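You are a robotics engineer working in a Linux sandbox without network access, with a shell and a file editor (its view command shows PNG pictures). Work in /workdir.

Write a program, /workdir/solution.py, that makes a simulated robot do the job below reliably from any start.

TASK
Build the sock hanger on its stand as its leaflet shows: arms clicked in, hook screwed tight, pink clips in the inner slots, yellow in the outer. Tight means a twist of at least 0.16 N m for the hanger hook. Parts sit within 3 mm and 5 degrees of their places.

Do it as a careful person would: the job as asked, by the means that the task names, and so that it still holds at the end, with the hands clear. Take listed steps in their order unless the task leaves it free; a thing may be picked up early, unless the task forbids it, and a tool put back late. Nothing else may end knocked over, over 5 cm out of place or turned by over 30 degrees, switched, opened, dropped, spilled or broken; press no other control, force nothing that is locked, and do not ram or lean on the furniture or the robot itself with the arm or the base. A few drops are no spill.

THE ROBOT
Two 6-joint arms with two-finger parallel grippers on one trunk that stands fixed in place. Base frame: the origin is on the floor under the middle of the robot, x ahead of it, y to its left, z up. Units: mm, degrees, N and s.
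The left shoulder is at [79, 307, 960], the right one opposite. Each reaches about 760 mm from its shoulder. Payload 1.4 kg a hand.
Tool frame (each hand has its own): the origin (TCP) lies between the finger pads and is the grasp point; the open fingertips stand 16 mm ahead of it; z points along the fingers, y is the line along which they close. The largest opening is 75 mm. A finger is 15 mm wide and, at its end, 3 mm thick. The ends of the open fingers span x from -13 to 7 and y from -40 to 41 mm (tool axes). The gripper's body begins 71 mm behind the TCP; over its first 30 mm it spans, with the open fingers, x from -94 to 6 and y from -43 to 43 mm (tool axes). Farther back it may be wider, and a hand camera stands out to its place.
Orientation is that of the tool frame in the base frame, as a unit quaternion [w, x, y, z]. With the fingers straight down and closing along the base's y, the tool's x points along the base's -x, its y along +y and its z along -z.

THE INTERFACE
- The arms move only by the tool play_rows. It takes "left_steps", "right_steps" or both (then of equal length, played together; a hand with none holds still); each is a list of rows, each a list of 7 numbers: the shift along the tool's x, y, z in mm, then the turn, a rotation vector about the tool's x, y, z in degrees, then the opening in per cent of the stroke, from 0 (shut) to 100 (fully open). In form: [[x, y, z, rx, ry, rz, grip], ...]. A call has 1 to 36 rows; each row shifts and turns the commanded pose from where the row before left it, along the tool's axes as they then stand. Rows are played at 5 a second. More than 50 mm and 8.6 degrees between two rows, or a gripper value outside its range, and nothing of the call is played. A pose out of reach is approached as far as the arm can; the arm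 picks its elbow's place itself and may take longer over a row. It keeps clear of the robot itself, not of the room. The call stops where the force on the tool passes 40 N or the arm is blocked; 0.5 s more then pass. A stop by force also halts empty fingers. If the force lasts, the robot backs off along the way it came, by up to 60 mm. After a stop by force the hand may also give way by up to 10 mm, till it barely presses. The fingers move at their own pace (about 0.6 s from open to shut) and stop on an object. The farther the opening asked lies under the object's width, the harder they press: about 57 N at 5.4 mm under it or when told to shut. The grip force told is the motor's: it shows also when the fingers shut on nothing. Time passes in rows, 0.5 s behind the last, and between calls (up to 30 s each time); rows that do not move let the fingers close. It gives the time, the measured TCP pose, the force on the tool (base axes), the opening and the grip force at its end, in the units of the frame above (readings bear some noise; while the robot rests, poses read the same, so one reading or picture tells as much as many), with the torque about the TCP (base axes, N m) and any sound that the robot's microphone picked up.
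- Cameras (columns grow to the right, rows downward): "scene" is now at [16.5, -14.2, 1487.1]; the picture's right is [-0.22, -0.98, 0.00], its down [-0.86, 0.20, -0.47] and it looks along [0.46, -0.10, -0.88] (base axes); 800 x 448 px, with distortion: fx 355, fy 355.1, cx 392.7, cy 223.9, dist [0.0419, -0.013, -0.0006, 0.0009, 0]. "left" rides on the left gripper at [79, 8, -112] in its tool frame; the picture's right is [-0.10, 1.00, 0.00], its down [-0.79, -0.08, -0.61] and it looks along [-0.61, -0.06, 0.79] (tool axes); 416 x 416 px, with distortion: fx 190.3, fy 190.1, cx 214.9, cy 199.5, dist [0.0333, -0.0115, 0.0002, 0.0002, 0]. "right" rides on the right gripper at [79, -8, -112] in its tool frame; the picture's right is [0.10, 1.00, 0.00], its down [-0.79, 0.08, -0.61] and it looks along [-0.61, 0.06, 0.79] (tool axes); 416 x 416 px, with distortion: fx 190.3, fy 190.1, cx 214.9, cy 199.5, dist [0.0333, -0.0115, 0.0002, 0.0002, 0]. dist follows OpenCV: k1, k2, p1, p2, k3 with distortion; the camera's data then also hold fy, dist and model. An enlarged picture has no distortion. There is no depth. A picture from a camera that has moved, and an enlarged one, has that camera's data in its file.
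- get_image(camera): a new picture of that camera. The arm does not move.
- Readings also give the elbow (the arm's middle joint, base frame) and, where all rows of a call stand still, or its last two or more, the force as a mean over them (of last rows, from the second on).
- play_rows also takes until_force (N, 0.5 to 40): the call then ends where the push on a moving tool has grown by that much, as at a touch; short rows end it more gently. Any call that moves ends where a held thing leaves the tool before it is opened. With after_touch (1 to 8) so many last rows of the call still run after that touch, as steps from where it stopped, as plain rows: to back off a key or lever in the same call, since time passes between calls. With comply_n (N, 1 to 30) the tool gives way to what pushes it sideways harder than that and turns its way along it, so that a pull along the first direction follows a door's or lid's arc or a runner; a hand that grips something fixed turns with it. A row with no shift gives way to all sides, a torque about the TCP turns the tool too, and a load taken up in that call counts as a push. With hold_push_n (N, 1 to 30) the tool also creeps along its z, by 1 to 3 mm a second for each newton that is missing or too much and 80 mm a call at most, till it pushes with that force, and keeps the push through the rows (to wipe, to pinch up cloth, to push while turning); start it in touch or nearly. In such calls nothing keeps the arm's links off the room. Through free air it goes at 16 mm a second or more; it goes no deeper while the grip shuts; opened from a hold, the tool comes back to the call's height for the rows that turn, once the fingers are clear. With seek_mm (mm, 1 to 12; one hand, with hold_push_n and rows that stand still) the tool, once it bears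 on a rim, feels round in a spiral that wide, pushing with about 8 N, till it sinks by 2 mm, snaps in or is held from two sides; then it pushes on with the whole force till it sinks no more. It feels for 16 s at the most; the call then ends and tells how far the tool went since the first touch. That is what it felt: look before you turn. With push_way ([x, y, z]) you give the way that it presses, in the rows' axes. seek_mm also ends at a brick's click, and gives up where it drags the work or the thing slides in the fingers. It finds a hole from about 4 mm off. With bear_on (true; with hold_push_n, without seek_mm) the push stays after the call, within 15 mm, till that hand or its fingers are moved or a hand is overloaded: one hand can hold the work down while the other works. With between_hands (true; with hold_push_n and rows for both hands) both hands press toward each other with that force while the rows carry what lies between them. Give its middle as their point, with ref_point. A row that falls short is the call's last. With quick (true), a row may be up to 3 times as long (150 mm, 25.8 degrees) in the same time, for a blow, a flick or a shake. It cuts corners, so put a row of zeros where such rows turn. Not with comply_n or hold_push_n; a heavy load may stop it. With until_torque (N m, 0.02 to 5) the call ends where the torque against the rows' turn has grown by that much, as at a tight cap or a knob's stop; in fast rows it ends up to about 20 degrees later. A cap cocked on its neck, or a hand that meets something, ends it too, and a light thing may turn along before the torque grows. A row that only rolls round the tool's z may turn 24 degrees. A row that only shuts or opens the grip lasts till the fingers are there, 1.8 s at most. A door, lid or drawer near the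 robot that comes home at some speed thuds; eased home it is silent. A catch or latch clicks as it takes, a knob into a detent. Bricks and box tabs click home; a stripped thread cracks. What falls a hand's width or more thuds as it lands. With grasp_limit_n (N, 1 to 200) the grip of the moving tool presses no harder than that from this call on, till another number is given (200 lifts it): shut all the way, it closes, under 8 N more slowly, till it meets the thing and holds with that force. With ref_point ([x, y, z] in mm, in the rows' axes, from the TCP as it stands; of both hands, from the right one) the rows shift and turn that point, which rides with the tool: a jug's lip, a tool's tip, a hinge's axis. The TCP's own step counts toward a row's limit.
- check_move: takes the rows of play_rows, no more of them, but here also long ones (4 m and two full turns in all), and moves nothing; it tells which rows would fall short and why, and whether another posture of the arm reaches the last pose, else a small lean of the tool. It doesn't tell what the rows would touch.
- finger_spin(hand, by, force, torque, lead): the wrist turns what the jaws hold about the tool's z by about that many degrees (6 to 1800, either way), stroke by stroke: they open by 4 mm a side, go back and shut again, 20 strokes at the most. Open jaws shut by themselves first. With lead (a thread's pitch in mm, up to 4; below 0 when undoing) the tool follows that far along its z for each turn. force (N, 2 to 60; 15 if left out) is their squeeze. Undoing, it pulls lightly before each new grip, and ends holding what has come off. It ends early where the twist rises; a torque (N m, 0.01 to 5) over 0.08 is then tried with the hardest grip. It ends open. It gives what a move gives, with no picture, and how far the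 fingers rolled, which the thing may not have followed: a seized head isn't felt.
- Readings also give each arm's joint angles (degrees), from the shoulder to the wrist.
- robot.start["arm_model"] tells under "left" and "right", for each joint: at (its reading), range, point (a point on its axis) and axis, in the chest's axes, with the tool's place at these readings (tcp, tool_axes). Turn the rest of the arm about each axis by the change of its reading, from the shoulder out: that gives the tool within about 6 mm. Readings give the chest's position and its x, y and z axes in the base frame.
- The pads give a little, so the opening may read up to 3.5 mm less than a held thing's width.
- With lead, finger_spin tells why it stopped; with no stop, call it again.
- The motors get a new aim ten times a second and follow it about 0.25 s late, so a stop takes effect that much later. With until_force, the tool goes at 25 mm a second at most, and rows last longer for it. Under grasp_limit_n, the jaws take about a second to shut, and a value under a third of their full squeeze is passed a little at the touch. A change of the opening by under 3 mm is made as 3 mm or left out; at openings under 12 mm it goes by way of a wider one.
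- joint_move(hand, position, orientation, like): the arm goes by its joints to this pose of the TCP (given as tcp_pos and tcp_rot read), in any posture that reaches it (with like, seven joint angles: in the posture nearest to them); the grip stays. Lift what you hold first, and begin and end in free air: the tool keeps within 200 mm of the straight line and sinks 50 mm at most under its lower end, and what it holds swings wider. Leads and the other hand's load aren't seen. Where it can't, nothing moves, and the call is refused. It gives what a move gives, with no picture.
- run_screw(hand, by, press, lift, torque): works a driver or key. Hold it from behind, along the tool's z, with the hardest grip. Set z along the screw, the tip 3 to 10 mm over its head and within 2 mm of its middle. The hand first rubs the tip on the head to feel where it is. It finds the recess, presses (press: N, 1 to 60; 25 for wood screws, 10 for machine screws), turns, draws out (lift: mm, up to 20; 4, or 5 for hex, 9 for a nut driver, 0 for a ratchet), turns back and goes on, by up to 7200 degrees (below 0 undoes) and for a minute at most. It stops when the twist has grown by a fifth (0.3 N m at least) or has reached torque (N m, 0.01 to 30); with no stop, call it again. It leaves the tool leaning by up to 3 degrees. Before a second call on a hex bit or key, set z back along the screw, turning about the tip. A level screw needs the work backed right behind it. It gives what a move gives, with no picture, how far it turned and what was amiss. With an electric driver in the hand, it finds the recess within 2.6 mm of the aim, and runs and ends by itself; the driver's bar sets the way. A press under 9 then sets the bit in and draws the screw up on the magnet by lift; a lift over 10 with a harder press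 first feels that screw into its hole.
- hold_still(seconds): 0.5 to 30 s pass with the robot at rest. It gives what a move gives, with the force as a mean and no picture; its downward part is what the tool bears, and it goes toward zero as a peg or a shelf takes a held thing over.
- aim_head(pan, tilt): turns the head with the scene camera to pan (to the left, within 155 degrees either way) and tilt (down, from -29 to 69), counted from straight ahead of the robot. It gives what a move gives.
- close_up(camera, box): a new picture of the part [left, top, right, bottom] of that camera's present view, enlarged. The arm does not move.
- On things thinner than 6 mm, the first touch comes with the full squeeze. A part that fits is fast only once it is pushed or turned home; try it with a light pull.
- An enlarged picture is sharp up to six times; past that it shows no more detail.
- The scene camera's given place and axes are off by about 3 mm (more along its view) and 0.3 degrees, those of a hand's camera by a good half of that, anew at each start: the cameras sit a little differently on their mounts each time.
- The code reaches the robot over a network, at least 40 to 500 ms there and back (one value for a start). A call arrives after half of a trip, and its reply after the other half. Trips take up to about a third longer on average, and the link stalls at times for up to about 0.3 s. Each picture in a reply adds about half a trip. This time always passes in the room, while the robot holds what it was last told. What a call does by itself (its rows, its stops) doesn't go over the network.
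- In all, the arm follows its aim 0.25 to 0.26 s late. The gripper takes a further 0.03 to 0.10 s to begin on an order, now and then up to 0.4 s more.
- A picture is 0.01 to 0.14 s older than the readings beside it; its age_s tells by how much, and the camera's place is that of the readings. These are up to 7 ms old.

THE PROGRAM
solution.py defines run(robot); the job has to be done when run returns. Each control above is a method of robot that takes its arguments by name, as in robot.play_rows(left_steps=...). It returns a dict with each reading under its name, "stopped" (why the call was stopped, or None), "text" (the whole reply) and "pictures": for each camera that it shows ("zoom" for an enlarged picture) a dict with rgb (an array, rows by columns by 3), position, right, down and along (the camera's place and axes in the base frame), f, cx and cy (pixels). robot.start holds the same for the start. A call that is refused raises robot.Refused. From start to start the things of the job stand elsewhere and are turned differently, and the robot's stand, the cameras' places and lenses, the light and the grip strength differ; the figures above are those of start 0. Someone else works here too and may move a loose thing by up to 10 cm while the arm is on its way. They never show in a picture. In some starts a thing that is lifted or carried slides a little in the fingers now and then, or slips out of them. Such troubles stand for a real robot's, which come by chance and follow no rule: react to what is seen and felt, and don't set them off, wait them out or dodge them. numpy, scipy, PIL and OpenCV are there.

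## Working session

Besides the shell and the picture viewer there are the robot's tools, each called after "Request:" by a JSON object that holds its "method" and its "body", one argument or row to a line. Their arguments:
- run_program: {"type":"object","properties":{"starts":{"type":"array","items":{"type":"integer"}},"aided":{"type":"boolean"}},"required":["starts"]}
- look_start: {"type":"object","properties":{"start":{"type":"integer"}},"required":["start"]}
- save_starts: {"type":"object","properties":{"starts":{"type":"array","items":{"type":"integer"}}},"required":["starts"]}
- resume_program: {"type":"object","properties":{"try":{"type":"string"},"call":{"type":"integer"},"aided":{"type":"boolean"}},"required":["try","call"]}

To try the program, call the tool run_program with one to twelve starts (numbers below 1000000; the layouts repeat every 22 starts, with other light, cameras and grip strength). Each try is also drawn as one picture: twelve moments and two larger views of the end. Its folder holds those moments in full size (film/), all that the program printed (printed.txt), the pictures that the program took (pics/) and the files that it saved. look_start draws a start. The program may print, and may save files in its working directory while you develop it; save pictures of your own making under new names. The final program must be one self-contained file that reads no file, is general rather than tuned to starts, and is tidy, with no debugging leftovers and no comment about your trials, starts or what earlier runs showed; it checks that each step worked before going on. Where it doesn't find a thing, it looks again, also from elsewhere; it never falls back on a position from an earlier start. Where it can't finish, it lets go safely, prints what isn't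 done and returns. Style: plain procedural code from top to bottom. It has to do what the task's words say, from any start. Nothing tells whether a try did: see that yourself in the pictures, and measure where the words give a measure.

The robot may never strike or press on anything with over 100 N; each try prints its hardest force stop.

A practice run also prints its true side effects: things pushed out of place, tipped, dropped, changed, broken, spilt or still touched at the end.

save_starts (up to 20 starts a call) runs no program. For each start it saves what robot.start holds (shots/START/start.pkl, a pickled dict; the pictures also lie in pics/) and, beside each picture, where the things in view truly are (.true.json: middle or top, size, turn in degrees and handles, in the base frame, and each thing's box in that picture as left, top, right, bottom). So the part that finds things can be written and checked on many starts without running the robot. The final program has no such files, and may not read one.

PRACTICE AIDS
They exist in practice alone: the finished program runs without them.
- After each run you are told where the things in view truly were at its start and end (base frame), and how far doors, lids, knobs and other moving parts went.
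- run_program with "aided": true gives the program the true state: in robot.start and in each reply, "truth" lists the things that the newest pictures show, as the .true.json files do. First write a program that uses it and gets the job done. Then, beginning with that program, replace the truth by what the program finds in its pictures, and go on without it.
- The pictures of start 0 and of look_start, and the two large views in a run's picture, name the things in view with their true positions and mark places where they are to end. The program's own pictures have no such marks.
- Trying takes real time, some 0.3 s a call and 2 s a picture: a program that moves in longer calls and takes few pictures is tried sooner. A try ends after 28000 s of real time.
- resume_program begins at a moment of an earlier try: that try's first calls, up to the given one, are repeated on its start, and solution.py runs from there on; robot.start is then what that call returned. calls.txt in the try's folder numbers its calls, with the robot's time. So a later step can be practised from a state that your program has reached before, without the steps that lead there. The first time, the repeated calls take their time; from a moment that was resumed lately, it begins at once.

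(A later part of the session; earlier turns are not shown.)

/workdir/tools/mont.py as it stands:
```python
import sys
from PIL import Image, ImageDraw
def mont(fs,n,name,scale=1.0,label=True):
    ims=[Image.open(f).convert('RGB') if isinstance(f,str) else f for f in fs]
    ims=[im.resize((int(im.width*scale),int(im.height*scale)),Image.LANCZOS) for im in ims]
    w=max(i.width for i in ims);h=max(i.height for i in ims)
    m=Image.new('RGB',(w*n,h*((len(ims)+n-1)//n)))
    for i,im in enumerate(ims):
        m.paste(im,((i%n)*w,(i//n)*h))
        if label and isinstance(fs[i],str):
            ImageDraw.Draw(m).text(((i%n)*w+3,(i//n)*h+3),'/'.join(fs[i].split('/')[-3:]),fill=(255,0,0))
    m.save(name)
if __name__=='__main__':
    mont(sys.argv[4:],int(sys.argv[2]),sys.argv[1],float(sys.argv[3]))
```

Request:
{"method": "run_program", "body": {
  "starts": [0],
  "aided": true
}}

```text
start 0: the program ran to its end; ended at 7 s after 11 calls; force stops 0; side effects: none; picture: runs/005_start0/film.png
truly, at the start (base frame, mm): hanger arm middle [307.0, 125.0, 738.0], turned -85.0 degrees; pink hanger clip middle [352.0, -205.0, 769.0], turned -112.0 degrees; yellow hanger clip middle [336.0, -246.0, 769.0], turned -112.0 degrees; hanger arm middle [355.0, 129.0, 738.0], turned -85.0 degrees; pink hanger clip middle [377.0, -262.0, 769.0], turned -112.0 degrees; yellow hanger clip middle [393.0, -221.0, 769.0], turned -112.0 degrees; hanger arm middle [402.0, 134.0, 738.0], turned -85.0 degrees; pink hanger clip middle [434.0, -237.0, 769.0], turned -112.0 degrees; yellow hanger clip middle [418.0, -278.0, 769.0], turned -112.0 degrees; hanger arm middle [450.0, 138.0, 738.0], turned -85.0 degrees; pink hanger clip middle [459.0, -294.0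, 769.0], turned -112.0 degrees; yellow hanger clip middle [475.0, -253.0, 769.0], turned -112.0 degrees; hanger arm middle [498.0, 143.0, 738.0], turned -85.0 degrees; pink hanger clip middle [516.0, -270.0, 769.0], turned -112.0 degrees; yellow hanger clip middle [500.0, -311.0, 769.0], turned -112.0 degrees; hanger arm middle [546.0, 147.0, 738.0], turned -85.0 degrees
truly, at the end (base frame, mm): hanger arm middle [307.0, 125.0, 738.0], turned -85.0 degrees; pink hanger clip middle [352.0, -205.0, 769.0], turned -112.0 degrees; yellow hanger clip middle [336.0, -246.0, 769.0], turned -112.0 degrees; hanger arm middle [355.0, 129.0, 738.0], turned -85.0 degrees; pink hanger clip middle [377.0, -262.0, 769.0], turned -112.0 degrees; yellow hanger clip middle [393.0, -221.0, 769.0], turned -112.0 degrees; hanger arm middle [402.0, 134.0, 738.0], turned -85.0 degrees; pink hanger clip middle [434.0, -237.0, 769.0], turned -112.0 degrees; yellow hanger clip middle [418.0, -278.0, 769.0], turned -112.0 degrees; hanger arm middle [450.0, 138.0, 738.0], turned -85.0 degrees; pink hanger clip middle [459.0, -294.0, 769.0], turned -112.0 degrees; yellow hanger clip middle [475.0, -253.0, 769.0], turned -112.0 degrees; hanger arm middle [498.0, 143.0, 738.0], turned -85.0 degrees; pink hanger clip middle [516.0, -270.0, 769.0], turned -112.0 degrees; yellow hanger clip middle [500.0, -311.0, 769.0], turned -112.0 degrees; hanger arm middle [546.0, 147.0, 738.0], turned -85.0 degrees
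'yellow hanger clip', 'centre': [393.0, -221.0, 769.0], 'size': [18.0, 13.0, 88.0], 'yaw': -112.0, 'tilt': 0, 'foot_top_z': [725.0, 813.0]}, {'name': 'hanger arm', 'centre': [402.0, 134.0, 738.0], 'size': [121.0, 21.0, 21.0], 'yaw': -85.0, 'tilt': 0, 'foot_top_z': [728.0, 748.0]}, {'name': 'pink hanger clip', 'centre': [434.0, -237.0, 769.0], 'size': [18.0, 13.0, 88.0], 'yaw': -112.0, 'tilt': 0, 'foot_top_z': [725.0, 813.0]}, {'name': 'yellow hanger clip', 'centre': [418.0, -278.0, 769.0], 'size': [18.0, 13.0, 88.0], 'yaw': -112.0, 'tilt': 0, 'foot_top_z': [725.0, 813.0]}, {'name': 'hanger arm', 'centre': [450.0, 138.0, 738.0], 'size': [121.0, 21.0, 21.0], 'yaw': -85.0, 'tilt': 0, 'foot_top_z': [728.0, 748.0]}, {'name': 'pink hanger clip', 'centre': [459.0, -294.0, 769.0], 'size': [18.0, 13.0, 88.0], 'yaw': -112.0, 'tilt': 0, 'foot_top_z': [725.0, 813.0]}, {'name': 'yellow hanger clip', 'centre': [475.0, -253.0, 769.0], 'size': [18.0, 13.0, 88.0], 'yaw': -112.0, 'tilt': 0, 'foot_top_z': [725.0, 813.0]}, {'name': 'hanger arm', 'centre': [498.0, 143.0, 738.0], 'size': [121.0, 21.0, 21.0], 'yaw': -85.0, 'tilt': 0, 'foot_top_z': [728.0, 748.0]}, {'name': 'pink hanger clip', 'centre': [516.0, -270.0, 769.0], 'size': [18.0, 13.0, 88.0], 'yaw': -112.0, 'tilt': 0, 'foot_top_z': [725.0, 813.0]}, {'name': 'yellow hanger clip', 'centre': [500.0, -311.0, 769.0], 'size': [18.0, 13.0, 88.0], 'yaw': -112.0, 'tilt': 0, 'foot_top_z': [725.0, 813.0]}, {'name': 'hanger arm', 'centre': [546.0, 147.0, 738.0], 'size': [121.0, 21.0, 21.0], 'yaw': -85.0, 'tilt': 0, 'foot_top_z': [728.0, 748.0]}], 'pictures': {}}
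0.30835390090942383 taken ['stopped', 'text', 'taken', 'truth', 'pictures']
0.26579880714416504 4.17 times; it has an f, cx and cy of its own (416, 416, 3)
clock: 7.1
left_tcp_pos: [291.4, 409.0, 999.0]
left_tcp_rot: [-0.005, -0.002, 1.0, 0.003]
left_wrist_force: [2.8, 1.0, 0.0]
left_ft_torque: [-0.05, 0.06, 0.0]
left_opening: 75.2
left_finger_force: 0.0
left_joint angles: [-21.4, 5.7, 0.0, 94.3, 80.4, 90.5, -21.2]
left_elbow: [102.8, 317.2, 1223.1]
right_tcp_pos: [216.6, -507.0, 1009.7]
right_tcp_rot: [-0.002, 0.003, 1.0, -0.004]
right_wrist_force: [-0.4, -0.6, -0.4]
right_ft_torque: [0.03, -0.01, 0.02]
right_opening: 75.2
right_finger_force: 0.0
right_joint angles: [-45.6, 3.6, 0.0, 94.1, 82.0, 90.5, -45.3]
right_elbow: [86.0, -325.9, 1223.3]
chest position: [0.0, 0.1, 960.0]
chest axes: [[1.0, 0.0, 0.0], [0.0, 1.0, 0.0], [0.0, 0.0, 1.0]]
head pan, tilt: [0.1, 55.1] []
```

```bash
cd /workdir; sed -e "s/'truth': \[.*\]/TRUTH/" runs/005_start0/printed.txt | cut -c1-700; ls runs/005_start0/pics; cat runs/005_start0/calls.txt
```

```text
/workdir/runs/005_start0 ['.link', 'solution.py', 'printed.txt', 'pics'] True 2 3.13.15 (main, Aug  5 2026, 12:25:43) [GCC 15.3.0]
0.5029571056365967 ['stopped', 'text', '6.92 times; it has an f, cx and cy of its own', 'truth', 'pictures']
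[{'name': 'hanger arm', 'centre': [307.0, 125.0, 738.0], 'size': [121.0, 21.0, 21.0], 'yaw': -85.0, 'tilt': 0, 'foot_top_z': [728.0, 748.0]}, {'name': 'pink hanger clip', 'centre': [352.0, -205.0, 769.0], 'size': [18.0, 13.0, 88.0], 'yaw': -112.0, 'tilt': 0, 'foot_top_z': [725.0, 813.0]}, {'name': 'yellow hanger clip', 'centre': [336.0, -246.0, 769.0], 'size': [18.0, 13.0, 88.0], 'yaw': -112.0, 'tilt': 0, 'foot_top_z': [725.0, 813.0]}, {'name': 'hanger arm', 'centre': [355.0, 129.0, 738.0], 'size': [121.0, 21.0, 21.0], 'yaw': -85.0, 'tilt': 0, 'foot_top_z': [728.0, 748.0]}, {'name': 'pink hanger clip', 'centre': [377.0, -262.0, 769.0], 'size': [18.0, 13.0, 88.0], 'yaw': -112.0, 'tilt': 0, 'f
0.39761829376220703 ['stopped', 'text', '8.98 times; it has an f, cx and cy of its own', 'truth', 'pictures']
[{'name': 'hanger arm', 'centre': [307.0, 125.0, 738.0], 'size': [121.0, 21.0, 21.0], 'yaw': -85.0, 'tilt': 0, 'foot_top_z': [728.0, 748.0]}, {'name': 'pink hanger clip', 'centre': [352.0, -205.0, 769.0], 'size': [18.0, 13.0, 88.0], 'yaw': -112.0, 'tilt': 0, 'foot_top_z': [725.0, 813.0]}, {'name': 'yellow hanger clip', 'centre': [336.0, -246.0, 769.0], 'size': [18.0, 13.0, 88.0], 'yaw': -112.0, 'tilt': 0, 'foot_top_z': [725.0, 813.0]}, {'name': 'hanger arm', 'centre': [355.0, 129.0, 738.0], 'size': [121.0, 21.0, 21.0], 'yaw': -85.0, 'tilt': 0, 'foot_top_z': [728.0, 748.0]}, {'name': 'pink hanger clip', 'centre': [377.0, -262.0, 769.0], 'size': [18.0, 13.0, 88.0], 'yaw': -112.0, 'tilt': 0, 'f
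0.26336169242858887 ['stopped', 'text', 'clock', 'left_tcp_pos', 'left_tcp_rot', 'left_wrist_force', 'left_ft_torque', 'left_opening', 'left_finger_force', 'left_joint angles', 'left_elbow', 'right_tcp_pos', 'right_tcp_rot', 'right_wrist_force', 'right_ft_torque', 'right_opening', 'right_finger_force', 'right_joint angles', 'right_elbow', "left joints allow a turn about the tool's z of", 'chest position', 'chest axes', 'head pan, tilt', 'truth', 'pictures'] []
clock: 1.1
left_tcp_pos: [291.5, 409.1, 999.0]
left_tcp_rot: [-0.005, -0.002, 1.0, 0.003]
left_wrist_force: [3.8, 1.1, 1.7]
left_ft_torque: [-0.01, 0.03, 0.04]
left_opening: 75.2
left_finger_force: 0.0
left_joint angles: [-21.4, 5.8, 0.0, 94.3, 80.4, 90.5, -21.2]
left_elbow: [102.8, 317.2, 1223.1]
right_tcp_pos: [216.6, -507.0, 1009.7]
right_tcp_rot: [-0.002, 0.003, 1.0, -0.004]
right_wrist_force: [-0.2, 0.2, -0.2]
right_ft_torque: [0.03, 0.0, 0.03]
right_opening: 75.2
right_finger_force: 0.0
right_joint angles: [-45.6, 3.7, 0.0, 94.1, 82.0, 90.5, -45.3]
right_elbow: [86.0, -325.9, 1223.3]
left joints allow a turn about the tool's z of: [100.0, -150.0]
chest position: [0.0, 0.1, 960.0]
chest axes: [[1.0, 0.0, 0.0], [0.0, 1.0, 0.0], [0.0, 0.0, 1.0]]
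head pan, tilt: [-12.8, 62.1]
0.22845220565795898 [291.5, 409.1, 999.0] [-0.005, -0.002, 1.0, 0.003] 2.1
0.2230069637298584 [291.4, 409.1, 999.0] [-0.005, -0.002, 1.0, 0.003] 3.1
0.2445218563079834 [291.4, 409.1, 999.0] [-0.005, -0.002, 1.0, 0.003] 4.1
0.35538291931152344 clock: 5.6
left_tcp_pos: [291.4, 409.0, 999.0]
left_tcp_rot: [-0.005, -0.002, 1.0, 0.003]
left_wrist_force: [3.0, 1.8, 1.2]
left_mean force: [2.79, 1.31, 1.12]
left_ft_torque: [0.02, 0.03, 0.01]
left_opening: 75.2
left_finger_force: 0.1
left_joint angles: [-21.4, 5.8, 0.0, 94.3, 80.4, 90.5, -21.2]
left_elbow: [102.8, 317.2, 1223.1]
right_tcp_pos: [216.6, -507.0, 1009.7]
right_tcp_rot: [-0.002, 0.003, 1.0, -0.004]
right_wrist_force: [-0.5, -0.4, -0.2]
right_mean force: [0.22, -0.09, 0.12]
right_ft_torque: [0.02, 0.03, -0.01]
right_opening: 75.2
right_finger_force: 0.1
right_joint angles: [-45.6, 3.6, 0.0, 94.1, 82.0, 90.5, -45.3]
right_elbow: [86.0, -325.9, 1223.3]
chest position: [0.0, 0.1, 960.0]
chest axes: [[1.0, 0.0, 0.0], [0.0, 1.0, 0.0], [0.0, 0.0, 1.0]]
head pan, tilt: [-12.8, 62.1]
{'stopped': None, 'text': 'left hand would fall short: row 1 (row 1: joint 4 at its end (1 is at the shoulder); short by 79.0 mm and 0.0 degrees; no clear posture reaches the last pose from here; it does with the tool turned by [21.0, -21.0, 0.0] degrees about the base axes)', 'left hand would fall short': 'row 1 (row 1: joint 4 at its end (1 is at the shoulder); short by 79.0 mm and 0.0 degrees; no clear posture reaches the last pose from here; it does with the tool turned by [21.0, -21.0, 0.0] degrees about the base axes)', TRUTH, 'pictures': {}}
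0.30835390090942383 taken ['stopped', 'text', 'taken', 'truth', 'pictures']
0.26579880714416504 4.17 times; it has an f, cx and cy of its own (416, 416, 3)
clock: 7.1
left_tcp_pos: [291.4, 409.0, 999.0]
left_tcp_rot: [-0.005, -0.002, 1.0, 0.003]
left_wrist_force: [2.8, 1.0, 0.0]
left_ft_torque: [-0.05, 0.06, 0.0]
left_opening: 75.2
left_finger_force: 0.0
left_joint angles: [-21.4, 5.7, 0.0, 94.3, 80.4, 90.5, -21.2]
left_elbow: [102.8, 317.2, 1223.1]
right_tcp_pos: [216.6, -507.0, 1009.7]
right_tcp_rot: [-0.002, 0.003, 1.0, -0.004]
right_wrist_force: [-0.4, -0.6, -0.4]
right_ft_torque: [0.03, -0.01, 0.02]
right_opening: 75.2
right_finger_force: 0.0
right_joint angles: [-45.6, 3.6, 0.0, 94.1, 82.0, 90.5, -45.3]
right_elbow: [86.0, -325.9, 1223.3]
chest position: [0.0, 0.1, 960.0]
chest axes: [[1.0, 0.0, 0.0], [0.0, 1.0, 0.0], [0.0, 0.0, 1.0]]
head pan, tilt: [0.1, 55.1] []
000_left.json
000_left.png
000_right.json
000_right.png
000_scene.json
000_scene.png
001_zoom.json
001_zoom.png
002_zoom.json
002_zoom.png
010_left.json
010_left.png
011_zoom.json
011_zoom.png
1 0.1 s close_up
2 0.1 s close_up
3 1.1 s play_rows
4 2.1 s play_rows
5 3.1 s play_rows
6 4.1 s play_rows
7 5.6 s hold_still
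8 5.7 s check_move
9 5.7 s get_image
10 5.8 s close_up
11 7.1 s aim_head
```

```bash
cd /workdir; cat > tools/kin0.py <<'EOF'
import pickle,numpy as np
from scipy.spatial.transform import Rotation as Ro
np.set_printoptions(precision=2,suppress=True,linewidth=150)
for s in (0,5,12):
  d=pickle.load(open(f'shots/{s}/start.pkl','rb'))
  for h in('left','right'):
    m=d['arm_model'][h]
    P=np.array(m['point']);A=np.array(m['axis']);q=np.array(m['at']);t=np.array(m['tcp']);R=np.array(m['tool_axes']).T
    q0=np.array([0,0,0,90,90,90,0.])
    for i in range(7):
        if i==2: continue
        r=Ro.from_rotvec(A[i]/np.linalg.norm(A[i])*np.radians(q0[i]-q[i])).as_matrix()
        P[i+1:]=(P[i+1:]-P[i])@r.T+P[i];A[i+1:]=A[i+1:]@r.T;t=r@(t-P[i])+P[i];R=r@R
    print(s,h);print(np.c_[P,A]);print(t,R.ravel())
EOF
python3 tools/kin0.py | head -60
```

```text
0 left
[[ 60.   300.   -40.9    0.     0.    -1.  ]
 [ 79.98 300.02  -0.     0.     1.     0.  ]
 [ 79.98 300.02  -0.     0.     0.     0.  ]
 [ 79.97 299.98 264.01   0.     1.     0.  ]
 [324.95 299.93 323.98   0.     1.     0.  ]
 [364.54 300.   250.02   1.    -0.     0.  ]
 [325.03 299.99 214.68  -0.    -0.     1.  ]]
[281.03 299.97  83.71] [-1.  0.  0. -0.  1.  0. -0.  0. -1.]
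0 right
[[  60.   -300.    -40.9     0.      0.      1.  ]
 [  80.01 -300.      0.     -0.      1.      0.  ]
 [  80.01 -300.      0.      0.      0.      0.  ]
 [  80.03 -299.97  264.04   -0.      1.      0.  ]
 [ 325.02 -299.96  323.98   -0.      1.     -0.  ]
 [ 364.46 -299.97  250.02   -1.     -0.     -0.  ]
 [ 325.01 -299.95  214.68    0.      0.     -1.  ]]
[ 280.99 -299.99   83.74] [-1. -0.  0.  0.  1.  0. -0.  0. -1.]
5 left
[[ 60.   300.   -40.9    0.     0.    -1.  ]
 [ 79.95 299.95   0.    -0.     1.     0.  ]
 [ 79.95 299.95   0.     0.     0.     0.  ]
 [ 80.   299.91 264.04  -0.     1.     0.  ]
 [324.95 300.02 324.04  -0.     1.     0.  ]
 [364.46 300.05 249.97   1.     0.     0.  ]
 [324.96 300.06 214.73   0.    -0.     1.  ]]
[281.01 300.06  83.71] [-1. -0. -0. -0.  1.  0. -0.  0. -1.]
5 right
[[  60.   -300.    -40.9     0.      0.      1.  ]
 [  79.96 -299.98   -0.      0.      1.      0.  ]
 [  79.96 -299.98   -0.      0.      0.      0.  ]
 [  80.02 -299.99  264.03    0.      1.     -0.  ]
 [ 324.98 -300.02  323.96    0.      1.      0.  ]
 [ 364.55 -300.06  250.03   -1.      0.     -0.  ]
 [ 325.   -299.99  214.66    0.      0.     -1.  ]]
[ 281.07 -300.02   83.73] [-1.  0.  0.  0.  1.  0. -0.  0. -1.]
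12 left
[[ 60.   300.   -40.9    0.     0.    -1.  ]
 [ 79.95 299.95   0.    -0.     1.     0.  ]
 [ 79.95 299.95   0.     0.     0.     0.  ]
 [ 80.03 299.98 263.98  -0.     1.     0.  ]
 [325.06 299.95 324.03  -0.     1.    -0.  ]
 [364.55 299.97 250.03   1.     0.    -0.  ]
 [324.99 299.96 214.73   0.     0.     1.  ]]
[280.99 299.95  83.66] [-1. -0. -0. -0.  1. -0.  0. -0. -1.]
12 right
[[  60.   -300.    -40.9     0.      0.      1.  ]
 [  80.04 -299.95   -0.      0.      1.      0.  ]
 [  80.04 -299.95   -0.      0.      0.      0.  ]
 [  80.05 -300.03  263.98    0.      1.     -0.  ]
 [ 325.   -299.93  324.      0.      1.     -0.  ]
 [ 364.46 -300.02  249.94   -1.      0.      0.  ]
 [ 325.01 -300.02  214.7    -0.      0.     -1.  ]]
[ 281.03 -300.02   83.72] [-1.  0. -0.  0.  1.  0.  0.  0. -1.]
```

```bash
cd /workdir; cat > tools/base.py <<'EOF'
import numpy as np, cv2, time, pickle, json
from scipy.spatial.transform import Rotation as Ro
from scipy.optimize import least_squares
np.set_printoptions(precision=2,suppress=True,linewidth=170)

def rot(v):
    return Ro.from_rotvec(np.radians(np.asarray(v,float))).as_matrix()
def rvec(R):
    return np.degrees(Ro.from_matrix(R[:3,:3]).as_rotvec())
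def pose(p=(0,0,0),R=None):
    T=np.eye(4);T[:3,3]=p
    if R is not None:T[:3,:3]=R
    return T
def inv(T):
    return pose(-T[:3,:3].T@T[:3,3],T[:3,:3].T)
def app(T,P):
    return np.asarray(P,float)@T[:3,:3].T+T[:3,3]
def unit(v):
    v=np.asarray(v,float);return v/np.linalg.norm(v)
def read_pose(r,h):
    w,x,y,z=r[h+'_tcp_rot']
    return pose(r[h+'_tcp_pos'],Ro.from_quat([x,y,z,w]).as_matrix())
def cam_pose(p):
    R=np.array([p['right'],p['down'],p['along']],float).T
    u,_,v=np.linalg.svd(R)
    return pose(p['position'],u@v)
def ray(p,u,v):
    K=np.array([[p['f'],0,p['cx']],[0,p.get('fy',p['f']),p['cy']],[0,0,1.]])
    x=cv2.undistortPoints(np.array([[[u,v]]],float),K,np.array(p.get('dist',[0]*5),float)).ravel()
    return cam_pose(p)[:3,:3]@np.array([x[0],x[1],1])
def onz(p,u,v,z):
    d=ray(p,u,v);o=np.array(p['position'],float)
    return o+d*(z-o[2])/d[2]
def project(p,P,C=None):
    X=app(inv(cam_pose(p) if C is None else C),np.atleast_2d(P))
    x,y=X[:,0]/X[:,2],X[:,1]/X[:,2]
    if 'dist' in p:
        k1,k2,p1,p2,k3=p['dist'];r=x*x+y*y;g=1+k1*r+k2*r*r+k3*r**3
        x,y=x*g+2*p1*x*y+p2*(r+2*x*x),y*g+p1*(r+2*y*y)+2*p2*x*y
    return np.c_[p['f']*x+p['cx'],p.get('fy',p['f'])*y+p['cy']]
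def loadpic(f):
    p=json.load(open(f.replace('.png','.json')))
    p['rgb']=cv2.imread(f)[:,:,::-1].copy()
    return p
LO=np.array([-148,-88,2,-88,2,-118.]);HI=np.array([173,118,175,88,178,118.])
def fk(h,q,frames=False):
    s=1 if h=='left' else -1
    T=pose((60,300*s,960),rot((0,0,-s*q[0])));F=[T]
    for p,v in(((20,0,0),(0,q[1],0)),((0,0,264),(0,q[2]-90,0)),((245,0,60),(0,q[3]-90,0)),((0,0,-74),(s*(q[4]-90),0,0)),((0,0,0),(0,0,s*q[5]))):
        T=T@pose(p,rot(v));F.append(T)
    T=T@pose((-44,0,-166.3),np.diag([-1.,1,-1]))
    return F+[T] if frames else T
def ik(h,T):
    s=1 if h=='left' else -1
    R=T[:3,:3]@np.diag([-1.,1,-1]);w=T[:3,3]-R@np.array([-44,0,-166.3])-np.array([60,300*s,960])
    a=np.arctan2(w[1],w[0]);M=rot((0,0,-np.degrees(a)))@R
    b=np.degrees(np.arcsin(-M[1,2]));g=np.degrees(np.arctan2(M[0,2],M[2,2]));c=np.degrees(np.arctan2(M[1,0],M[1,1]))
    x=np.hypot(w[0],w[1])-20+74*np.sin(np.radians(g));z=w[2]+74*np.cos(np.radians(g))
    d=np.hypot(x,z);L1,L2=264,np.hypot(245,60)
    if d>=L1+L2: return None
    bend=np.degrees(np.arccos((d*d-L1*L1-L2*L2)/(2*L1*L2)))
    q2=np.degrees(np.arctan2(x,z)-np.arccos((L1*L1+d*d-L2*L2)/(2*L1*d)))
    q3=bend+np.degrees(np.arctan2(60,245))
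    return np.array([-s*np.degrees(a),q2,q3,g-q2-q3+180,90+s*b,s*c])
def margin(h,T):
    q=ik(h,T)
    if q is None: return -99
    return min(np.min(q-LO),np.min(HI-q),q[2]-14)
def toolR(yaw,tilt):
    """fingers lean toward heading yaw by tilt; camera is on the side opposite to the heading"""
    return rot((0,0,yaw))@rot((0,-tilt,0))@np.diag([-1.,1,-1])
EOF
cat > tools/t1.py <<'EOF'
from base import *
for s in (0,5):
  d=pickle.load(open(f'../shots/{s}/start.pkl','rb'))
  for h in('left','right'):
    q=np.delete(d[h+'_joint angles'],2);T=read_pose(d,h)
    print(fk(h,q)[:3,3],T[:3,3],ik(h,T),q)
    q2=q+[10,20,-30,-40,25,30];print(ik(h,fk(h,q2))-q2)
p=loadpic('../runs/004_start0/pics/006_zoom.png')
for z in(715,720,725,730): print(onz(p,400.5,292,z))
for z in(780,790,800,810,820,830): print(onz(p,386,163,z), np.linalg.norm(onz(p,277,170,z)-onz(p,496,155,z)))
px={0:(366,159),1:(473,151),2:(392,178),3:(413,200),4:(405,183),5:(450,210),6:(397,166),7:(381,143),8:(456,187),9:(351,172),10:(335,150),11:(397,181),12:(445,184),13:(388,190),14:(398,172),15:(402,193),16:(445,209),17:(428,200),18:(338,146),19:(349,158),20:(403,174),21:(464,228)}
H={}
for s,(u,v) in px.items():
    p=loadpic(f'../shots/{s}/pics/000_scene.png');P=onz(p,u,v,815);H[s]=P
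    print(s,P,np.hypot(*(P[:2]-[60,300])).round(),np.hypot(*(P[:2]-[60,-300])).round())
pickle.dump(H,open('hubs.pkl','wb'))
EOF
cd tools; python3 t1.py
```

```text
[ 292.61  409.5  1009.12] [ 292.6  409.2 1008.8] [-21.33   5.95  91.83  82.41  90.44 -21.1 ] [-21.4   5.9  91.8  82.4  90.4 -21.2]
[ 0.  0. -0.  0.  0. -0.]
[ 216.93 -507.03 1009.93] [ 216.6 -507.  1009.7] [-45.66   3.67  94.1   82.07  90.48 -45.31] [-45.6   3.6  94.1  82.   90.5 -45.3]
[-0. -0.  0.  0. -0.  0.]
[ 277.72  434.75 1007.71] [ 278.2  434.7 1008. ] [-26.92   5.06  92.96  81.82  90.56 -26.58] [-27.    5.1  93.   81.9  90.5 -26.7]
[ 0.  0. -0.  0.  0.  0.]
[ 324.36 -224.74 1010.52] [ 324.5 -225.  1010.4] [13.48 10.09 86.64 83.05 89.58 13.25] [13.6 10.1 86.6 83.1 89.7 13.3]
[ 0.  0. -0.  0.  0. -0.]
[564.64 -70.28 715.  ]
[561.09 -69.92 720.  ]
[557.54 -69.55 725.  ]
[553.99 -69.19 730.  ]
[575.18 -71.12 780.  ] 79.00437714029023
[567.28 -70.31 790.  ] 77.8870758089327
[559.38 -69.51 800.  ] 76.76977447757521
[551.47 -68.7  810.  ] 75.65247314621769
[543.57 -67.9  820.  ] 74.53517181486016
[535.67 -67.09 830.  ] 73.41787048350263
0 [546.37 -69.58 815.  ] 611.0 538.0
1 [532.34  95.89 815.  ] 515.0 616.0
2 [600.55 -67.63 815.  ] 654.0 588.0
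3 [547.81 -16.13 815.  ] 581.0 564.0
4 [504.24 -12.83 815.  ] 543.0 529.0
5 [593.98 -16.79 815.  ] 621.0 604.0
6 [515.93 -82.05 815.  ] 595.0 505.0
7 [537.55  89.01 815.  ] 522.0 616.0
8 [ 501.23 -123.09  815.  ] 611.0 475.0
9 [547.63 -79.53 815.  ] 618.0 535.0
10 [ 514.81 -119.94  815.  ] 619.0 489.0
11 [591.48 -19.61 815.  ] 620.0 601.0
12 [ 521.2  -121.85  815.  ] 625.0 494.0
13 [493.34  35.53 815.  ] 508.0 548.0
14 [495.83 -73.07 815.  ] 574.0 491.0
15 [552.38 -63.97 815.  ] 612.0 546.0
16 [544.61 -62.66 815.  ] 605.0 540.0
17 [506.25 -67.94 815.  ] 578.0 503.0
18 [602.9  -70.69 815.  ] 657.0 589.0
19 [ 556.55 -119.41  815.  ] 650.0 528.0
20 [544.63 -20.93 815.  ] 581.0 559.0
21 [599.92 -60.86 815.  ] 649.0 591.0
```

```bash
cd /workdir; cat > tools/mv.py <<'EOF'

class S: pass
def init(robot):
    S.robot=robot;S.r=robot.start
    S.cmd={h:read_pose(robot.start,h) for h in('left','right')}
    S.grip={'left':100,'right':100}
def rows_to(A,B,step=40,turn=8,grip=100,n=None):
    D=inv(A)@B;v=rvec(D)
    n=n or max(1,int(np.ceil(max(np.linalg.norm(D[:3,3])/step,np.linalg.norm(v)/turn))))
    out=[];P=A
    for i in range(1,n+1):
        Q=A@pose(D[:3,3]*i/n,rot(v*i/n));d=inv(P)@Q;P=Q
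        out.append([float(x) for x in(*d[:3,3],*rvec(d),grip)])
    return out
def show(h,tag=''):
    r=S.r;M=read_pose(r,h);d=inv(S.cmd[h])@M
    print(tag,h,'t',r['clock'],'pos',M[:3,3],'err',M[:3,3]-S.cmd[h][:3,3],rvec(M[:3,:3]@S.cmd[h][:3,:3].T),'F',r[h+'_wrist_force'],r[h+'_ft_torque'],'op',r[h+'_opening'],r[h+'_finger_force'],'q',r[h+'_joint angles'],r['stopped'] or '',extra(r))
def extra(r):
    return [l for l in r['text'].split('\n') if not l.startswith(('left_','right_','clock','chest','head','left joints','right joints'))]
def go(h,*Ts,step=40,turn=8,grip=None,n=None,wait=0,**kw):
    if grip is not None:S.grip[h]=grip
    rows=[];A=S.cmd[h]
    for T in Ts:
        rows+=rows_to(A,T,step,turn,S.grip[h],n);A=T
    rows+=[[0,0,0,0,0,0,S.grip[h]]]*wait
    for i in range(0,len(rows),36):
        S.r=S.robot.play_rows(**{h+'_steps':rows[i:i+36]},**kw)
        if S.r['stopped']:
            S.cmd[h]=read_pose(S.r,h);return S.r
    S.cmd[h]=A
    return S.r
def up(T,dz,dx=0,dy=0):
    return pose((dx,dy,dz))@T
def zoom(cam,c,w):
    a=1 if cam!='scene' else 448/800
    return S.robot.close_up(camera=cam,box=[int(c[0]-w/2),int(c[1]-w*a/2),int(c[0]+w/2),int(c[1]+w*a/2)])['pictures']['zoom']
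def pic(cam):
    return S.robot.get_image(camera=cam)['pictures'][cam]
EOF
cat > tools/mk.sh <<'EOF'
#!/bin/bash
cd /workdir/tools; cat base.py mv.py "$@" > ../solution.py
EOF
chmod +x tools/mk.sh
cat > tools/e1.py <<'EOF'
def run(robot):
    init(robot)
    h='right'
    hub=np.array([557,-69,803.])
    T=pose((420,-130,900),toolR(25,20))
    print(ik(h,T))
    go(h,up(T,80),T,wait=2);show(h)
    for k in range(12):
        go(h,up(S.cmd[h],0,0,0.5));show(h,'y+.5')
    for k in range(12):
        go(h,up(S.cmd[h],0,0,-0.5));show(h,'y-.5')
    for k in range(8):
        go(h,up(S.cmd[h],1));show(h,'z+1')
    for k in range(12):
        go(h,up(S.cmd[h],-1));show(h,'z-1')
    for k in range(8):
        go(h,up(S.cmd[h],0,1));show(h,'x+1')
    for k in range(12):
        go(h,up(S.cmd[h],0,-1));show(h,'x-1')
    pic(h);pic('scene')
    T=pose(hub+[-30,-14,50],toolR(25,25))
    go(h,up(T,30),T,wait=2);show(h)
    pic(h);pic('scene');zoom(h,(208,200),200)
    T=pose(hub+[-70,-14,20],toolR(15,50))
    go(h,up(T,30),T,wait=2);show(h)
    pic(h);pic('scene');zoom(h,(208,200),200)
    go(h,up(T,100),grip=0,wait=3);pic(h);zoom(h,(208,200),100);pic('left')
EOF
tools/mk.sh e1.py
```

```text
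(no output)
```

Request:
{"method": "run_program", "body": {
  "starts": [0]
}}

```text
start 0: the program ran to its end; ended at 60 s after 79 calls; force stops 0; side effects: none; picture: runs/006_start0/film.png
truly, at the start (base frame, mm): hanger arm middle [307.0, 125.0, 738.0], turned -85.0 degrees; pink hanger clip middle [352.0, -205.0, 769.0], turned -112.0 degrees; yellow hanger clip middle [336.0, -246.0, 769.0], turned -112.0 degrees; hanger arm middle [355.0, 129.0, 738.0], turned -85.0 degrees; pink hanger clip middle [377.0, -262.0, 769.0], turned -112.0 degrees; yellow hanger clip middle [393.0, -221.0, 769.0], turned -112.0 degrees; hanger arm middle [402.0, 134.0, 738.0], turned -85.0 degrees; pink hanger clip middle [434.0, -237.0, 769.0], turned -112.0 degrees; yellow hanger clip middle [418.0, -278.0, 769.0], turned -112.0 degrees; hanger arm middle [450.0, 138.0, 738.0], turned -85.0 degrees; pink hanger clip middle [459.0, -294.0, 769.0], turned -112.0 degrees; yellow hanger clip middle [475.0, -253.0, 769.0], turned -112.0 degrees; hanger arm middle [498.0, 143.0, 738.0], turned -85.0 degrees; pink hanger clip middle [516.0, -270.0, 769.0], turned -112.0 degrees; yellow hanger clip middle [500.0, -311.0, 769.0], turned -112.0 degrees; hanger arm middle [546.0, 147.0, 738.0], turned -85.0 degrees
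truly, at the end (base frame, mm): hanger arm middle [307.0, 125.0, 738.0], turned -85.0 degrees; pink hanger clip middle [352.0, -205.0, 769.0], turned -112.0 degrees; yellow hanger clip middle [336.0, -246.0, 769.0], turned -112.0 degrees; hanger arm middle [355.0, 129.0, 738.0], turned -85.0 degrees; pink hanger clip middle [377.0, -262.0, 769.0], turned -112.0 degrees; yellow hanger clip middle [393.0, -221.0, 769.0], turned -112.0 degrees; hanger arm middle [402.0, 134.0, 738.0], turned -85.0 degrees; pink hanger clip middle [434.0, -237.0, 769.0], turned -112.0 degrees; yellow hanger clip middle [418.0, -278.0, 769.0], turned -112.0 degrees; hanger arm middle [450.0, 138.0, 738.0], turned -85.0 degrees; pink hanger clip middle [459.0, -294.0, 769.0], turned -112.0 degrees; yellow hanger clip middle [475.0, -253.0, 769.0], turned -112.0 degrees; hanger arm middle [498.0, 143.0, 738.0], turned -85.0 degrees; yellow hanger clip middle [500.0, -311.0, 769.0], turned -112.0 degrees; hanger arm middle [546.0, 147.0, 738.0], turned -85.0 degrees; hanger hook middle [628.0, 67.0, 733.0], turned 15.0 degrees
1  896.4] err [1.9 0.9 0.4] [ 0.32 -0.32 -0.46] F [1.7, 1.3, 0.4] [0.01, -0.01, -0.01] op 75.2 0.0 q [24.8, 22.5, 0.0, 96.6, 40.5, 90.0, 0.3]  []
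x-1 right t 45.1 pos [ 427.2 -129.5  895.3] err [ 1.2  0.5 -0.7] [ 0.12 -0.02 -0.35] F [3.6, 1.9, 0.5] [0.01, 0.01, -0.01] op 75.2 0.2 q [24.9, 22.4, 0.0, 97.0, 40.5, 90.0, 0.3]  []
x-1 right t 45.9 pos [ 425.7 -130.1  895.4] err [ 0.7 -0.1 -0.6] [ 0.12 -0.02 -0.35] F [1.0, 1.7, -1.6] [0.0, -0.01, -0.06] op 75.2 0.0 q [24.9, 22.1, 0.0, 97.3, 40.5, 90.0, 0.3]  []
x-1 right t 46.7 pos [ 424.6 -130.   895.4] err [ 0.6  0.  -0.6] [ 0.1  -0.02 -0.24] F [3.9, 2.2, -0.1] [0.03, -0.01, 0.0] op 75.2 0.0 q [25.0, 22.0, 0.0, 97.6, 40.5, 90.1, 0.3]  []
x-1 right t 47.5 pos [ 423.3 -130.2  895.5] err [ 0.3 -0.2 -0.5] [ 0.07  0.09 -0.24] F [4.4, 1.6, 0.3] [-0.01, 0.01, 0.01] op 75.2 0.1 q [25.1, 21.8, 0.0, 97.8, 40.5, 90.1, 0.3]  []
x-1 right t 48.2 pos [ 423.1 -129.7  895.5] err [ 1.1  0.3 -0.5] [-0.06  0.06 -0.15] F [3.6, 0.5, 0.0] [0.02, 0.02, 0.02] op 75.2 0.1 q [25.1, 21.8, 0.0, 97.8, 40.5, 90.1, 0.3]  []
x-1 right t 49.0 pos [ 421.3 -129.4  895.5] err [ 0.3  0.6 -0.5] [ 0.03  0.08 -0.02] F [6.1, 3.0, 0.9] [-0.01, 0.04, 0.01] op 75.2 0.1 q [25.3, 21.5, 0.0, 98.2, 40.4, 90.1, 0.3]  []
x-1 right t 49.8 pos [ 420.7 -129.7  895.4] err [ 0.7  0.3 -0.6] [-0.06  0.06 -0.15] F [4.3, 1.7, 0.5] [-0.03, 0.05, 0.01] op 75.2 0.0 q [25.3, 21.3, 0.0, 98.4, 40.4, 90.1, 0.3]  []
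x-1 right t 50.5 pos [ 419.9 -130.2  895.6] err [ 0.9 -0.2 -0.4] [-0.08  0.17 -0.14] F [4.5, 2.7, 0.0] [-0.01, 0.08, 0.02] op 75.2 0.1 q [25.2, 21.2, 0.0, 98.6, 40.4, 90.1, 0.3]  []
x-1 right t 51.3 pos [ 418.1 -130.7  895.6] err [ 0.1 -0.7 -0.4] [-0.1   0.17 -0.03] F [3.4, 1.3, 0.2] [0.0, 0.04, 0.02] op 75.2 0.0 q [25.3, 20.8, 0.0, 99.1, 40.3, 90.1, 0.3]  []
x-1 right t 52.1 pos [ 417.3 -130.3  895.5] err [ 0.3 -0.3 -0.5] [-0.1   0.17 -0.03] F [3.2, 1.5, -0.4] [-0.02, 0.02, 0.02] op 75.2 0.1 q [25.4, 20.7, 0.0, 99.2, 40.2, 90.1, 0.3]  []
x-1 right t 52.8 pos [ 416.6 -130.   895.6] err [ 0.6  0.  -0.4] [-0.12  0.16  0.08] F [5.2, 0.6, 0.7] [-0.01, 0.03, 0.02] op 75.2 0.1 q [25.5, 20.6, 0.0, 99.4, 40.2, 90.1, 0.4]  []
 right t 55.0 pos [527.1 -84.2 856.5] err [ 0.1 -1.2  3.5] [ 0.07 -0.07 -0.14] F [-1.7, -0.2, 2.1] [0.0, 0.01, -0.05] op 75.2 0.0 q [24.7, 44.9, 0.0, 71.3, 38.7, 89.9, 0.0]  []
 right t 57.2 pos [487.3 -83.  824.1] err [0.3 0.  1.1] [-0.09 -0.04  0.43] F [0.4, -0.5, 2.9] [0.01, 0.06, 0.05] op 75.2 0.1 q [29.9, 29.0, 0.0, 119.6, -17.7, 101.0, 9.4]  []
```

```bash
cd /workdir; cut -c1-125 runs/006_start0/printed.txt | head -56; ls runs/006_start0/pics/*.png; cd runs/006_start0/pics; python3 /workdir/tools/mont.py /tmp/a.png 4 1 $(ls *right.png *zoom.png | grep -v 000)
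```

```text
[25.29 20.81 98.1  41.09 90.1   0.27]
 right t 3.6 pos [ 418.5 -129.6  901. ] err [-1.5  0.4  1. ] [ 0.24 -0.01  0.26] F [-0.1, -0.4, 2.1] [0.0, 0.01, 0.01] op 75.
y+.5 right t 4.3 pos [ 418.6 -129.3  900.1] err [-1.4  0.2  0.1] [0.13 0.08 0.13] F [-4.0, -2.0, -0.8] [-0.01, 0.06, 0.02] op
y+.5 right t 5.1 pos [ 419.  -128.8  900.6] err [-1.   0.2  0.6] [ 0.26 -0.01  0.15] F [-4.0, -3.3, -0.2] [0.03, 0.03, 0.04] 
y+.5 right t 5.9 pos [ 418.6 -128.   900. ] err [-1.4  0.5  0. ] [0.13 0.08 0.13] F [-4.0, -1.5, -0.4] [0.02, 0.03, 0.03] op 
y+.5 right t 6.6 pos [ 418.6 -128.   900.1] err [-1.4  0.   0.1] [0.13 0.08 0.13] F [-2.7, -2.8, 0.0] [0.01, 0.05, 0.09] op 7
y+.5 right t 7.4 pos [ 419.6 -127.6  900.3] err [-0.4 -0.1  0.3] [ 0.26 -0.01  0.15] F [-4.0, -1.4, -0.1] [0.03, 0.05, 0.05] 
y+.5 right t 8.2 pos [ 419.9 -126.9  899.8] err [-0.1  0.1 -0.2] [0.13 0.08 0.13] F [-3.8, -3.4, -0.9] [0.01, 0.04, 0.05] op 
y+.5 right t 8.9 pos [ 419.8 -126.3  900.1] err [-0.2  0.2  0.1] [ 0.26 -0.01  0.15] F [-4.8, -1.9, -0.9] [0.01, 0.01, 0.08] 
y+.5 right t 9.7 pos [ 419.8 -126.2  900.1] err [-0.2 -0.2  0.1] [ 0.26 -0.01  0.15] F [-4.4, -1.8, -0.4] [0.01, 0.02, 0.06] 
y+.5 right t 10.5 pos [ 420.7 -125.3  900.7] err [0.7 0.2 0.7] [ 0.31 -0.23  0.14] F [-3.7, -1.9, -1.0] [0.01, 0.03, 0.04] op
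y+.5 right t 11.2 pos [ 420.2 -124.3  900.3] err [0.2 0.7 0.3] [ 0.29 -0.12  0.15] F [-4.1, -2.4, -0.4] [0.02, 0.02, 0.03] op
y+.5 right t 12.0 pos [ 420.3 -124.3  900.3] err [0.3 0.2 0.3] [ 0.29 -0.12  0.15] F [-4.0, -2.3, -0.1] [0.01, 0.02, 0.02] op
y+.5 right t 12.8 pos [ 420.5 -123.7  899.4] err [ 0.5  0.3 -0.6] [ 0.24 -0.01  0.26] F [-4.2, -2.1, -0.9] [0.01, 0.05, 0.08]
y-.5 right t 13.6 pos [ 420.6 -123.8  899.5] err [ 0.6  0.7 -0.5] [ 0.26 -0.01  0.15] F [-2.8, -1.0, -0.8] [0.03, 0.02, 0.03]
y-.5 right t 14.3 pos [ 420.7 -123.8  899.5] err [ 0.7  1.2 -0.5] [ 0.26 -0.01  0.15] F [-1.9, -1.8, -0.6] [0.01, 0.02, 0.02]
y-.5 right t 15.1 pos [ 420.8 -124.6  899.4] err [ 0.8  0.9 -0.6] [ 0.15 -0.03  0.13] F [0.5, 0.4, -0.1] [0.02, 0.04, 0.03] o
y-.5 right t 15.9 pos [ 421.  -125.3  899.4] err [ 1.   0.7 -0.6] [ 0.17 -0.03  0.02] F [1.2, 0.5, 0.2] [-0.01, -0.01, 0.03] 
y-.5 right t 16.6 pos [ 420.2 -125.7  898.8] err [ 0.2  0.8 -1.2] [0.14 0.1  0.  ] F [2.9, 1.9, 0.1] [0.01, 0.04, 0.02] op 75
y-.5 right t 17.4 pos [ 420.4 -126.1  899. ] err [ 0.4  0.9 -1. ] [0.14 0.1  0.  ] F [3.9, 3.1, 0.1] [0.04, 0.06, 0.02] op 75
y-.5 right t 18.2 pos [ 420.3 -126.7  899.1] err [ 0.3  0.8 -0.9] [ 0.16  0.11 -0.11] F [3.2, 2.0, -0.6] [0.01, 0.03, -0.03] 
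y-.5 right t 18.9 pos [ 420.3 -126.7  899.1] err [ 0.3  1.3 -0.9] [ 0.16  0.11 -0.11] F [3.2, 1.1, -0.3] [0.04, 0.0, -0.03] o
y-.5 right t 19.7 pos [ 420.5 -127.1  899.1] err [ 0.5  1.4 -0.9] [ 0.18  0.11 -0.22] F [3.6, 1.8, 0.3] [0.0, -0.01, 0.01] op
y-.5 right t 20.5 pos [ 420.9 -127.5  898.9] err [ 0.9  1.5 -1.1] [ 0.18  0.11 -0.22] F [3.2, 3.0, -0.4] [0.0, 0.01, -0.03] o
y-.5 right t 21.2 pos [ 420.3 -128.4  899.8] err [ 0.3  1.1 -0.2] [ 0.2   0.12 -0.33] F [4.6, 4.4, -1.0] [0.01, 0.03, -0.04] 
y-.5 right t 22.0 pos [ 420.6 -128.8  899.7] err [ 0.6  1.2 -0.3] [ 0.2   0.12 -0.33] F [1.9, 2.7, -1.7] [0.0, -0.03, -0.04] 
z+1 right t 22.8 pos [ 421.  -129.1  900.2] err [ 1.   0.9 -0.8] [ 0.23  0.01 -0.33] F [4.4, 2.9, -1.1] [0.03, 0.05, -0.04] o
z+1 right t 23.6 pos [ 420.7 -129.3  901.1] err [ 0.7  0.7 -0.9] [ 0.25 -0.1  -0.34] F [1.2, 1.4, -1.8] [0.0, 0.01, -0.02] op
z+1 right t 24.3 pos [ 420.6 -128.7  901.9] err [ 0.6  1.3 -1.1] [ 0.25 -0.1  -0.34] F [-1.9, -1.0, -2.9] [0.04, -0.04, 0.01]
z+1 right t 25.1 pos [ 420.3 -129.   902.4] err [ 0.3  1.  -1.6] [ 0.23  0.01 -0.33] F [0.2, -1.0, -2.5] [0.05, 0.0, -0.01] o
z+1 right t 25.9 pos [ 420.3 -129.   902.4] err [ 0.3  1.  -2.6] [ 0.23  0.01 -0.33] F [0.0, -0.4, -2.1] [0.01, -0.02, -0.03]
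z+1 right t 26.6 pos [ 420.  -129.3  903.7] err [ 0.   0.7 -2.3] [ 0.23  0.01 -0.33] F [0.1, 0.5, -2.0] [0.03, -0.06, -0.02] 
z+1 right t 27.4 pos [ 421.  -129.8  905.1] err [ 1.   0.2 -1.9] [ 0.23  0.01 -0.33] F [-0.7, 0.3, -2.0] [0.03, -0.02, -0.04]
z+1 right t 28.2 pos [ 420.7 -129.4  907.2] err [ 0.7  0.6 -0.8] [ 0.25 -0.1  -0.34] F [1.2, 0.3, -2.9] [0.05, -0.04, -0.03] 
z-1 right t 28.9 pos [ 420.8 -129.6  907.1] err [0.8 0.4 0.1] [ 0.25 -0.1  -0.34] F [1.6, 1.3, -0.4] [0.02, -0.04, -0.01] op 
z-1 right t 29.7 pos [ 420.3 -129.8  906.3] err [0.3 0.2 0.3] [ 0.23  0.01 -0.33] F [2.9, 2.2, 0.4] [0.01, 0.07, -0.04] op 75
z-1 right t 30.5 pos [ 419.8 -129.6  905.8] err [-0.2  0.4  0.8] [ 0.2   0.12 -0.33] F [-0.3, -0.5, 0.2] [-0.01, 0.05, -0.02]
z-1 right t 31.2 pos [ 420.1 -129.8  905.2] err [0.1 0.2 1.2] [ 0.2   0.12 -0.33] F [0.9, 1.4, 0.4] [-0.02, 0.04, -0.02] op 7
z-1 right t 32.1 pos [ 419.1 -129.5  903.8] err [-0.9  0.5  0.8] [ 0.18  0.11 -0.22] F [3.9, 1.9, 0.8] [0.01, 0.06, -0.02] op
z-1 right t 32.8 pos [ 419.6 -130.   903. ] err [-0.4  0.   1. ] [ 0.2   0.12 -0.33] F [0.6, 0.8, 2.5] [-0.04, 0.06, -0.04] o
z-1 right t 33.6 pos [ 419.7 -129.9  902.3] err [-0.3  0.1  1.3] [ 0.23  0.01 -0.33] F [-0.3, 0.2, 1.7] [-0.01, 0.02, -0.04] 
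z-1 right t 34.4 pos [ 419.7 -129.   901.2] err [-0.3  1.   1.2] [ 0.21  0.   -0.22] F [-1.4, -0.4, 1.9] [-0.03, 0.05, 0.01] 
z-1 right t 35.1 pos [ 419.9 -129.1  900.4] err [-0.1  0.9  1.4] [ 0.21  0.   -0.22] F [0.0, 0.3, 0.4] [0.0, 0.02, 0.01] op 7
z-1 right t 35.9 pos [ 420.4 -129.   899.7] err [0.4 1.  1.7] [ 0.25 -0.1  -0.34] F [0.4, 0.2, 2.3] [-0.02, 0.03, -0.01] op 7
z-1 right t 36.7 pos [ 419.9 -129.6  898.5] err [-0.1  0.4  1.5] [ 0.1  -0.02 -0.24] F [-0.2, 0.8, 1.5] [-0.02, 0.04, -0.03] 
z-1 right t 37.5 pos [ 420.4 -129.7  897.6] err [0.4 0.3 1.6] [ 0.25 -0.1  -0.34] F [-0.4, 0.4, 1.7] [0.0, 0.03, 0.01] op 75.
x+1 right t 38.2 pos [ 421.1 -129.6  896.9] err [0.1 0.4 0.9] [ 0.23  0.01 -0.33] F [-4.2, -1.4, -1.2] [-0.01, 0.03, -0.06] o
x+1 right t 39.0 pos [ 422.9 -128.8  897.6] err [0.9 1.2 1.6] [ 0.16 -0.24 -0.36] F [-4.0, -1.0, -0.6] [-0.01, 0.02, 0.0] op 
x+1 right t 39.8 pos [ 423.4 -129.3  896.9] err [0.4 0.7 0.9] [ 0.14 -0.13 -0.36] F [-4.0, -2.0, -1.1] [0.03, 0.02, 0.0] op 7
x+1 right t 40.5 pos [ 425.2 -129.1  897.1] err [1.2 0.9 1.1] [ 0.18 -0.23 -0.47] F [-3.8, -1.5, 0.0] [0.02, -0.03, -0.02] op
x+1 right t 41.3 pos [ 426.  -129.   896.9] err [1.  1.  0.9] [ 0.16 -0.24 -0.36] F [-5.6, -2.6, -0.9] [0.02, -0.06, -0.01] o
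x+1 right t 42.1 pos [ 427.1 -128.4  897.4] err [1.1 1.6 1.4] [ 0.32 -0.32 -0.46] F [-4.5, -0.9, -0.8] [0.02, -0.04, -0.06] o
x+1 right t 42.8 pos [ 428.5 -128.   897. ] err [1.5 2.  1. ] [ 0.3  -0.32 -0.35] F [-4.0, -2.0, -0.2] [0.03, 0.0, -0.03] op 
x+1 right t 43.6 pos [ 429.4 -128.9  896.7] err [1.4 1.1 0.7] [ 0.32 -0.32 -0.46] F [-4.3, -1.6, -0.6] [0.01, -0.02, -0.05] o
x-1 right t 44.4 pos [ 428.9 -129.1  896.4] err [1.9 0.9 0.4] [ 0.32 -0.32 -0.46] F [1.7, 1.3, 0.4] [0.01, -0.01, -0.01] op 7
x-1 right t 45.1 pos [ 427.2 -129.5  895.3] err [ 1.2  0.5 -0.7] [ 0.12 -0.02 -0.35] F [3.6, 1.9, 0.5] [0.01, 0.01, -0.01] op
runs/006_start0/pics/000_left.png
runs/006_start0/pics/000_right.png
runs/006_start0/pics/000_scene.png
runs/006_start0/pics/075_right.png
runs/006_start0/pics/076_scene.png
runs/006_start0/pics/078_right.png
runs/006_start0/pics/079_scene.png
runs/006_start0/pics/080_zoom.png
runs/006_start0/pics/082_right.png
runs/006_start0/pics/083_scene.png
runs/006_start0/pics/084_zoom.png
runs/006_start0/pics/086_right.png
runs/006_start0/pics/087_zoom.png
runs/006_start0/pics/088_left.png
```

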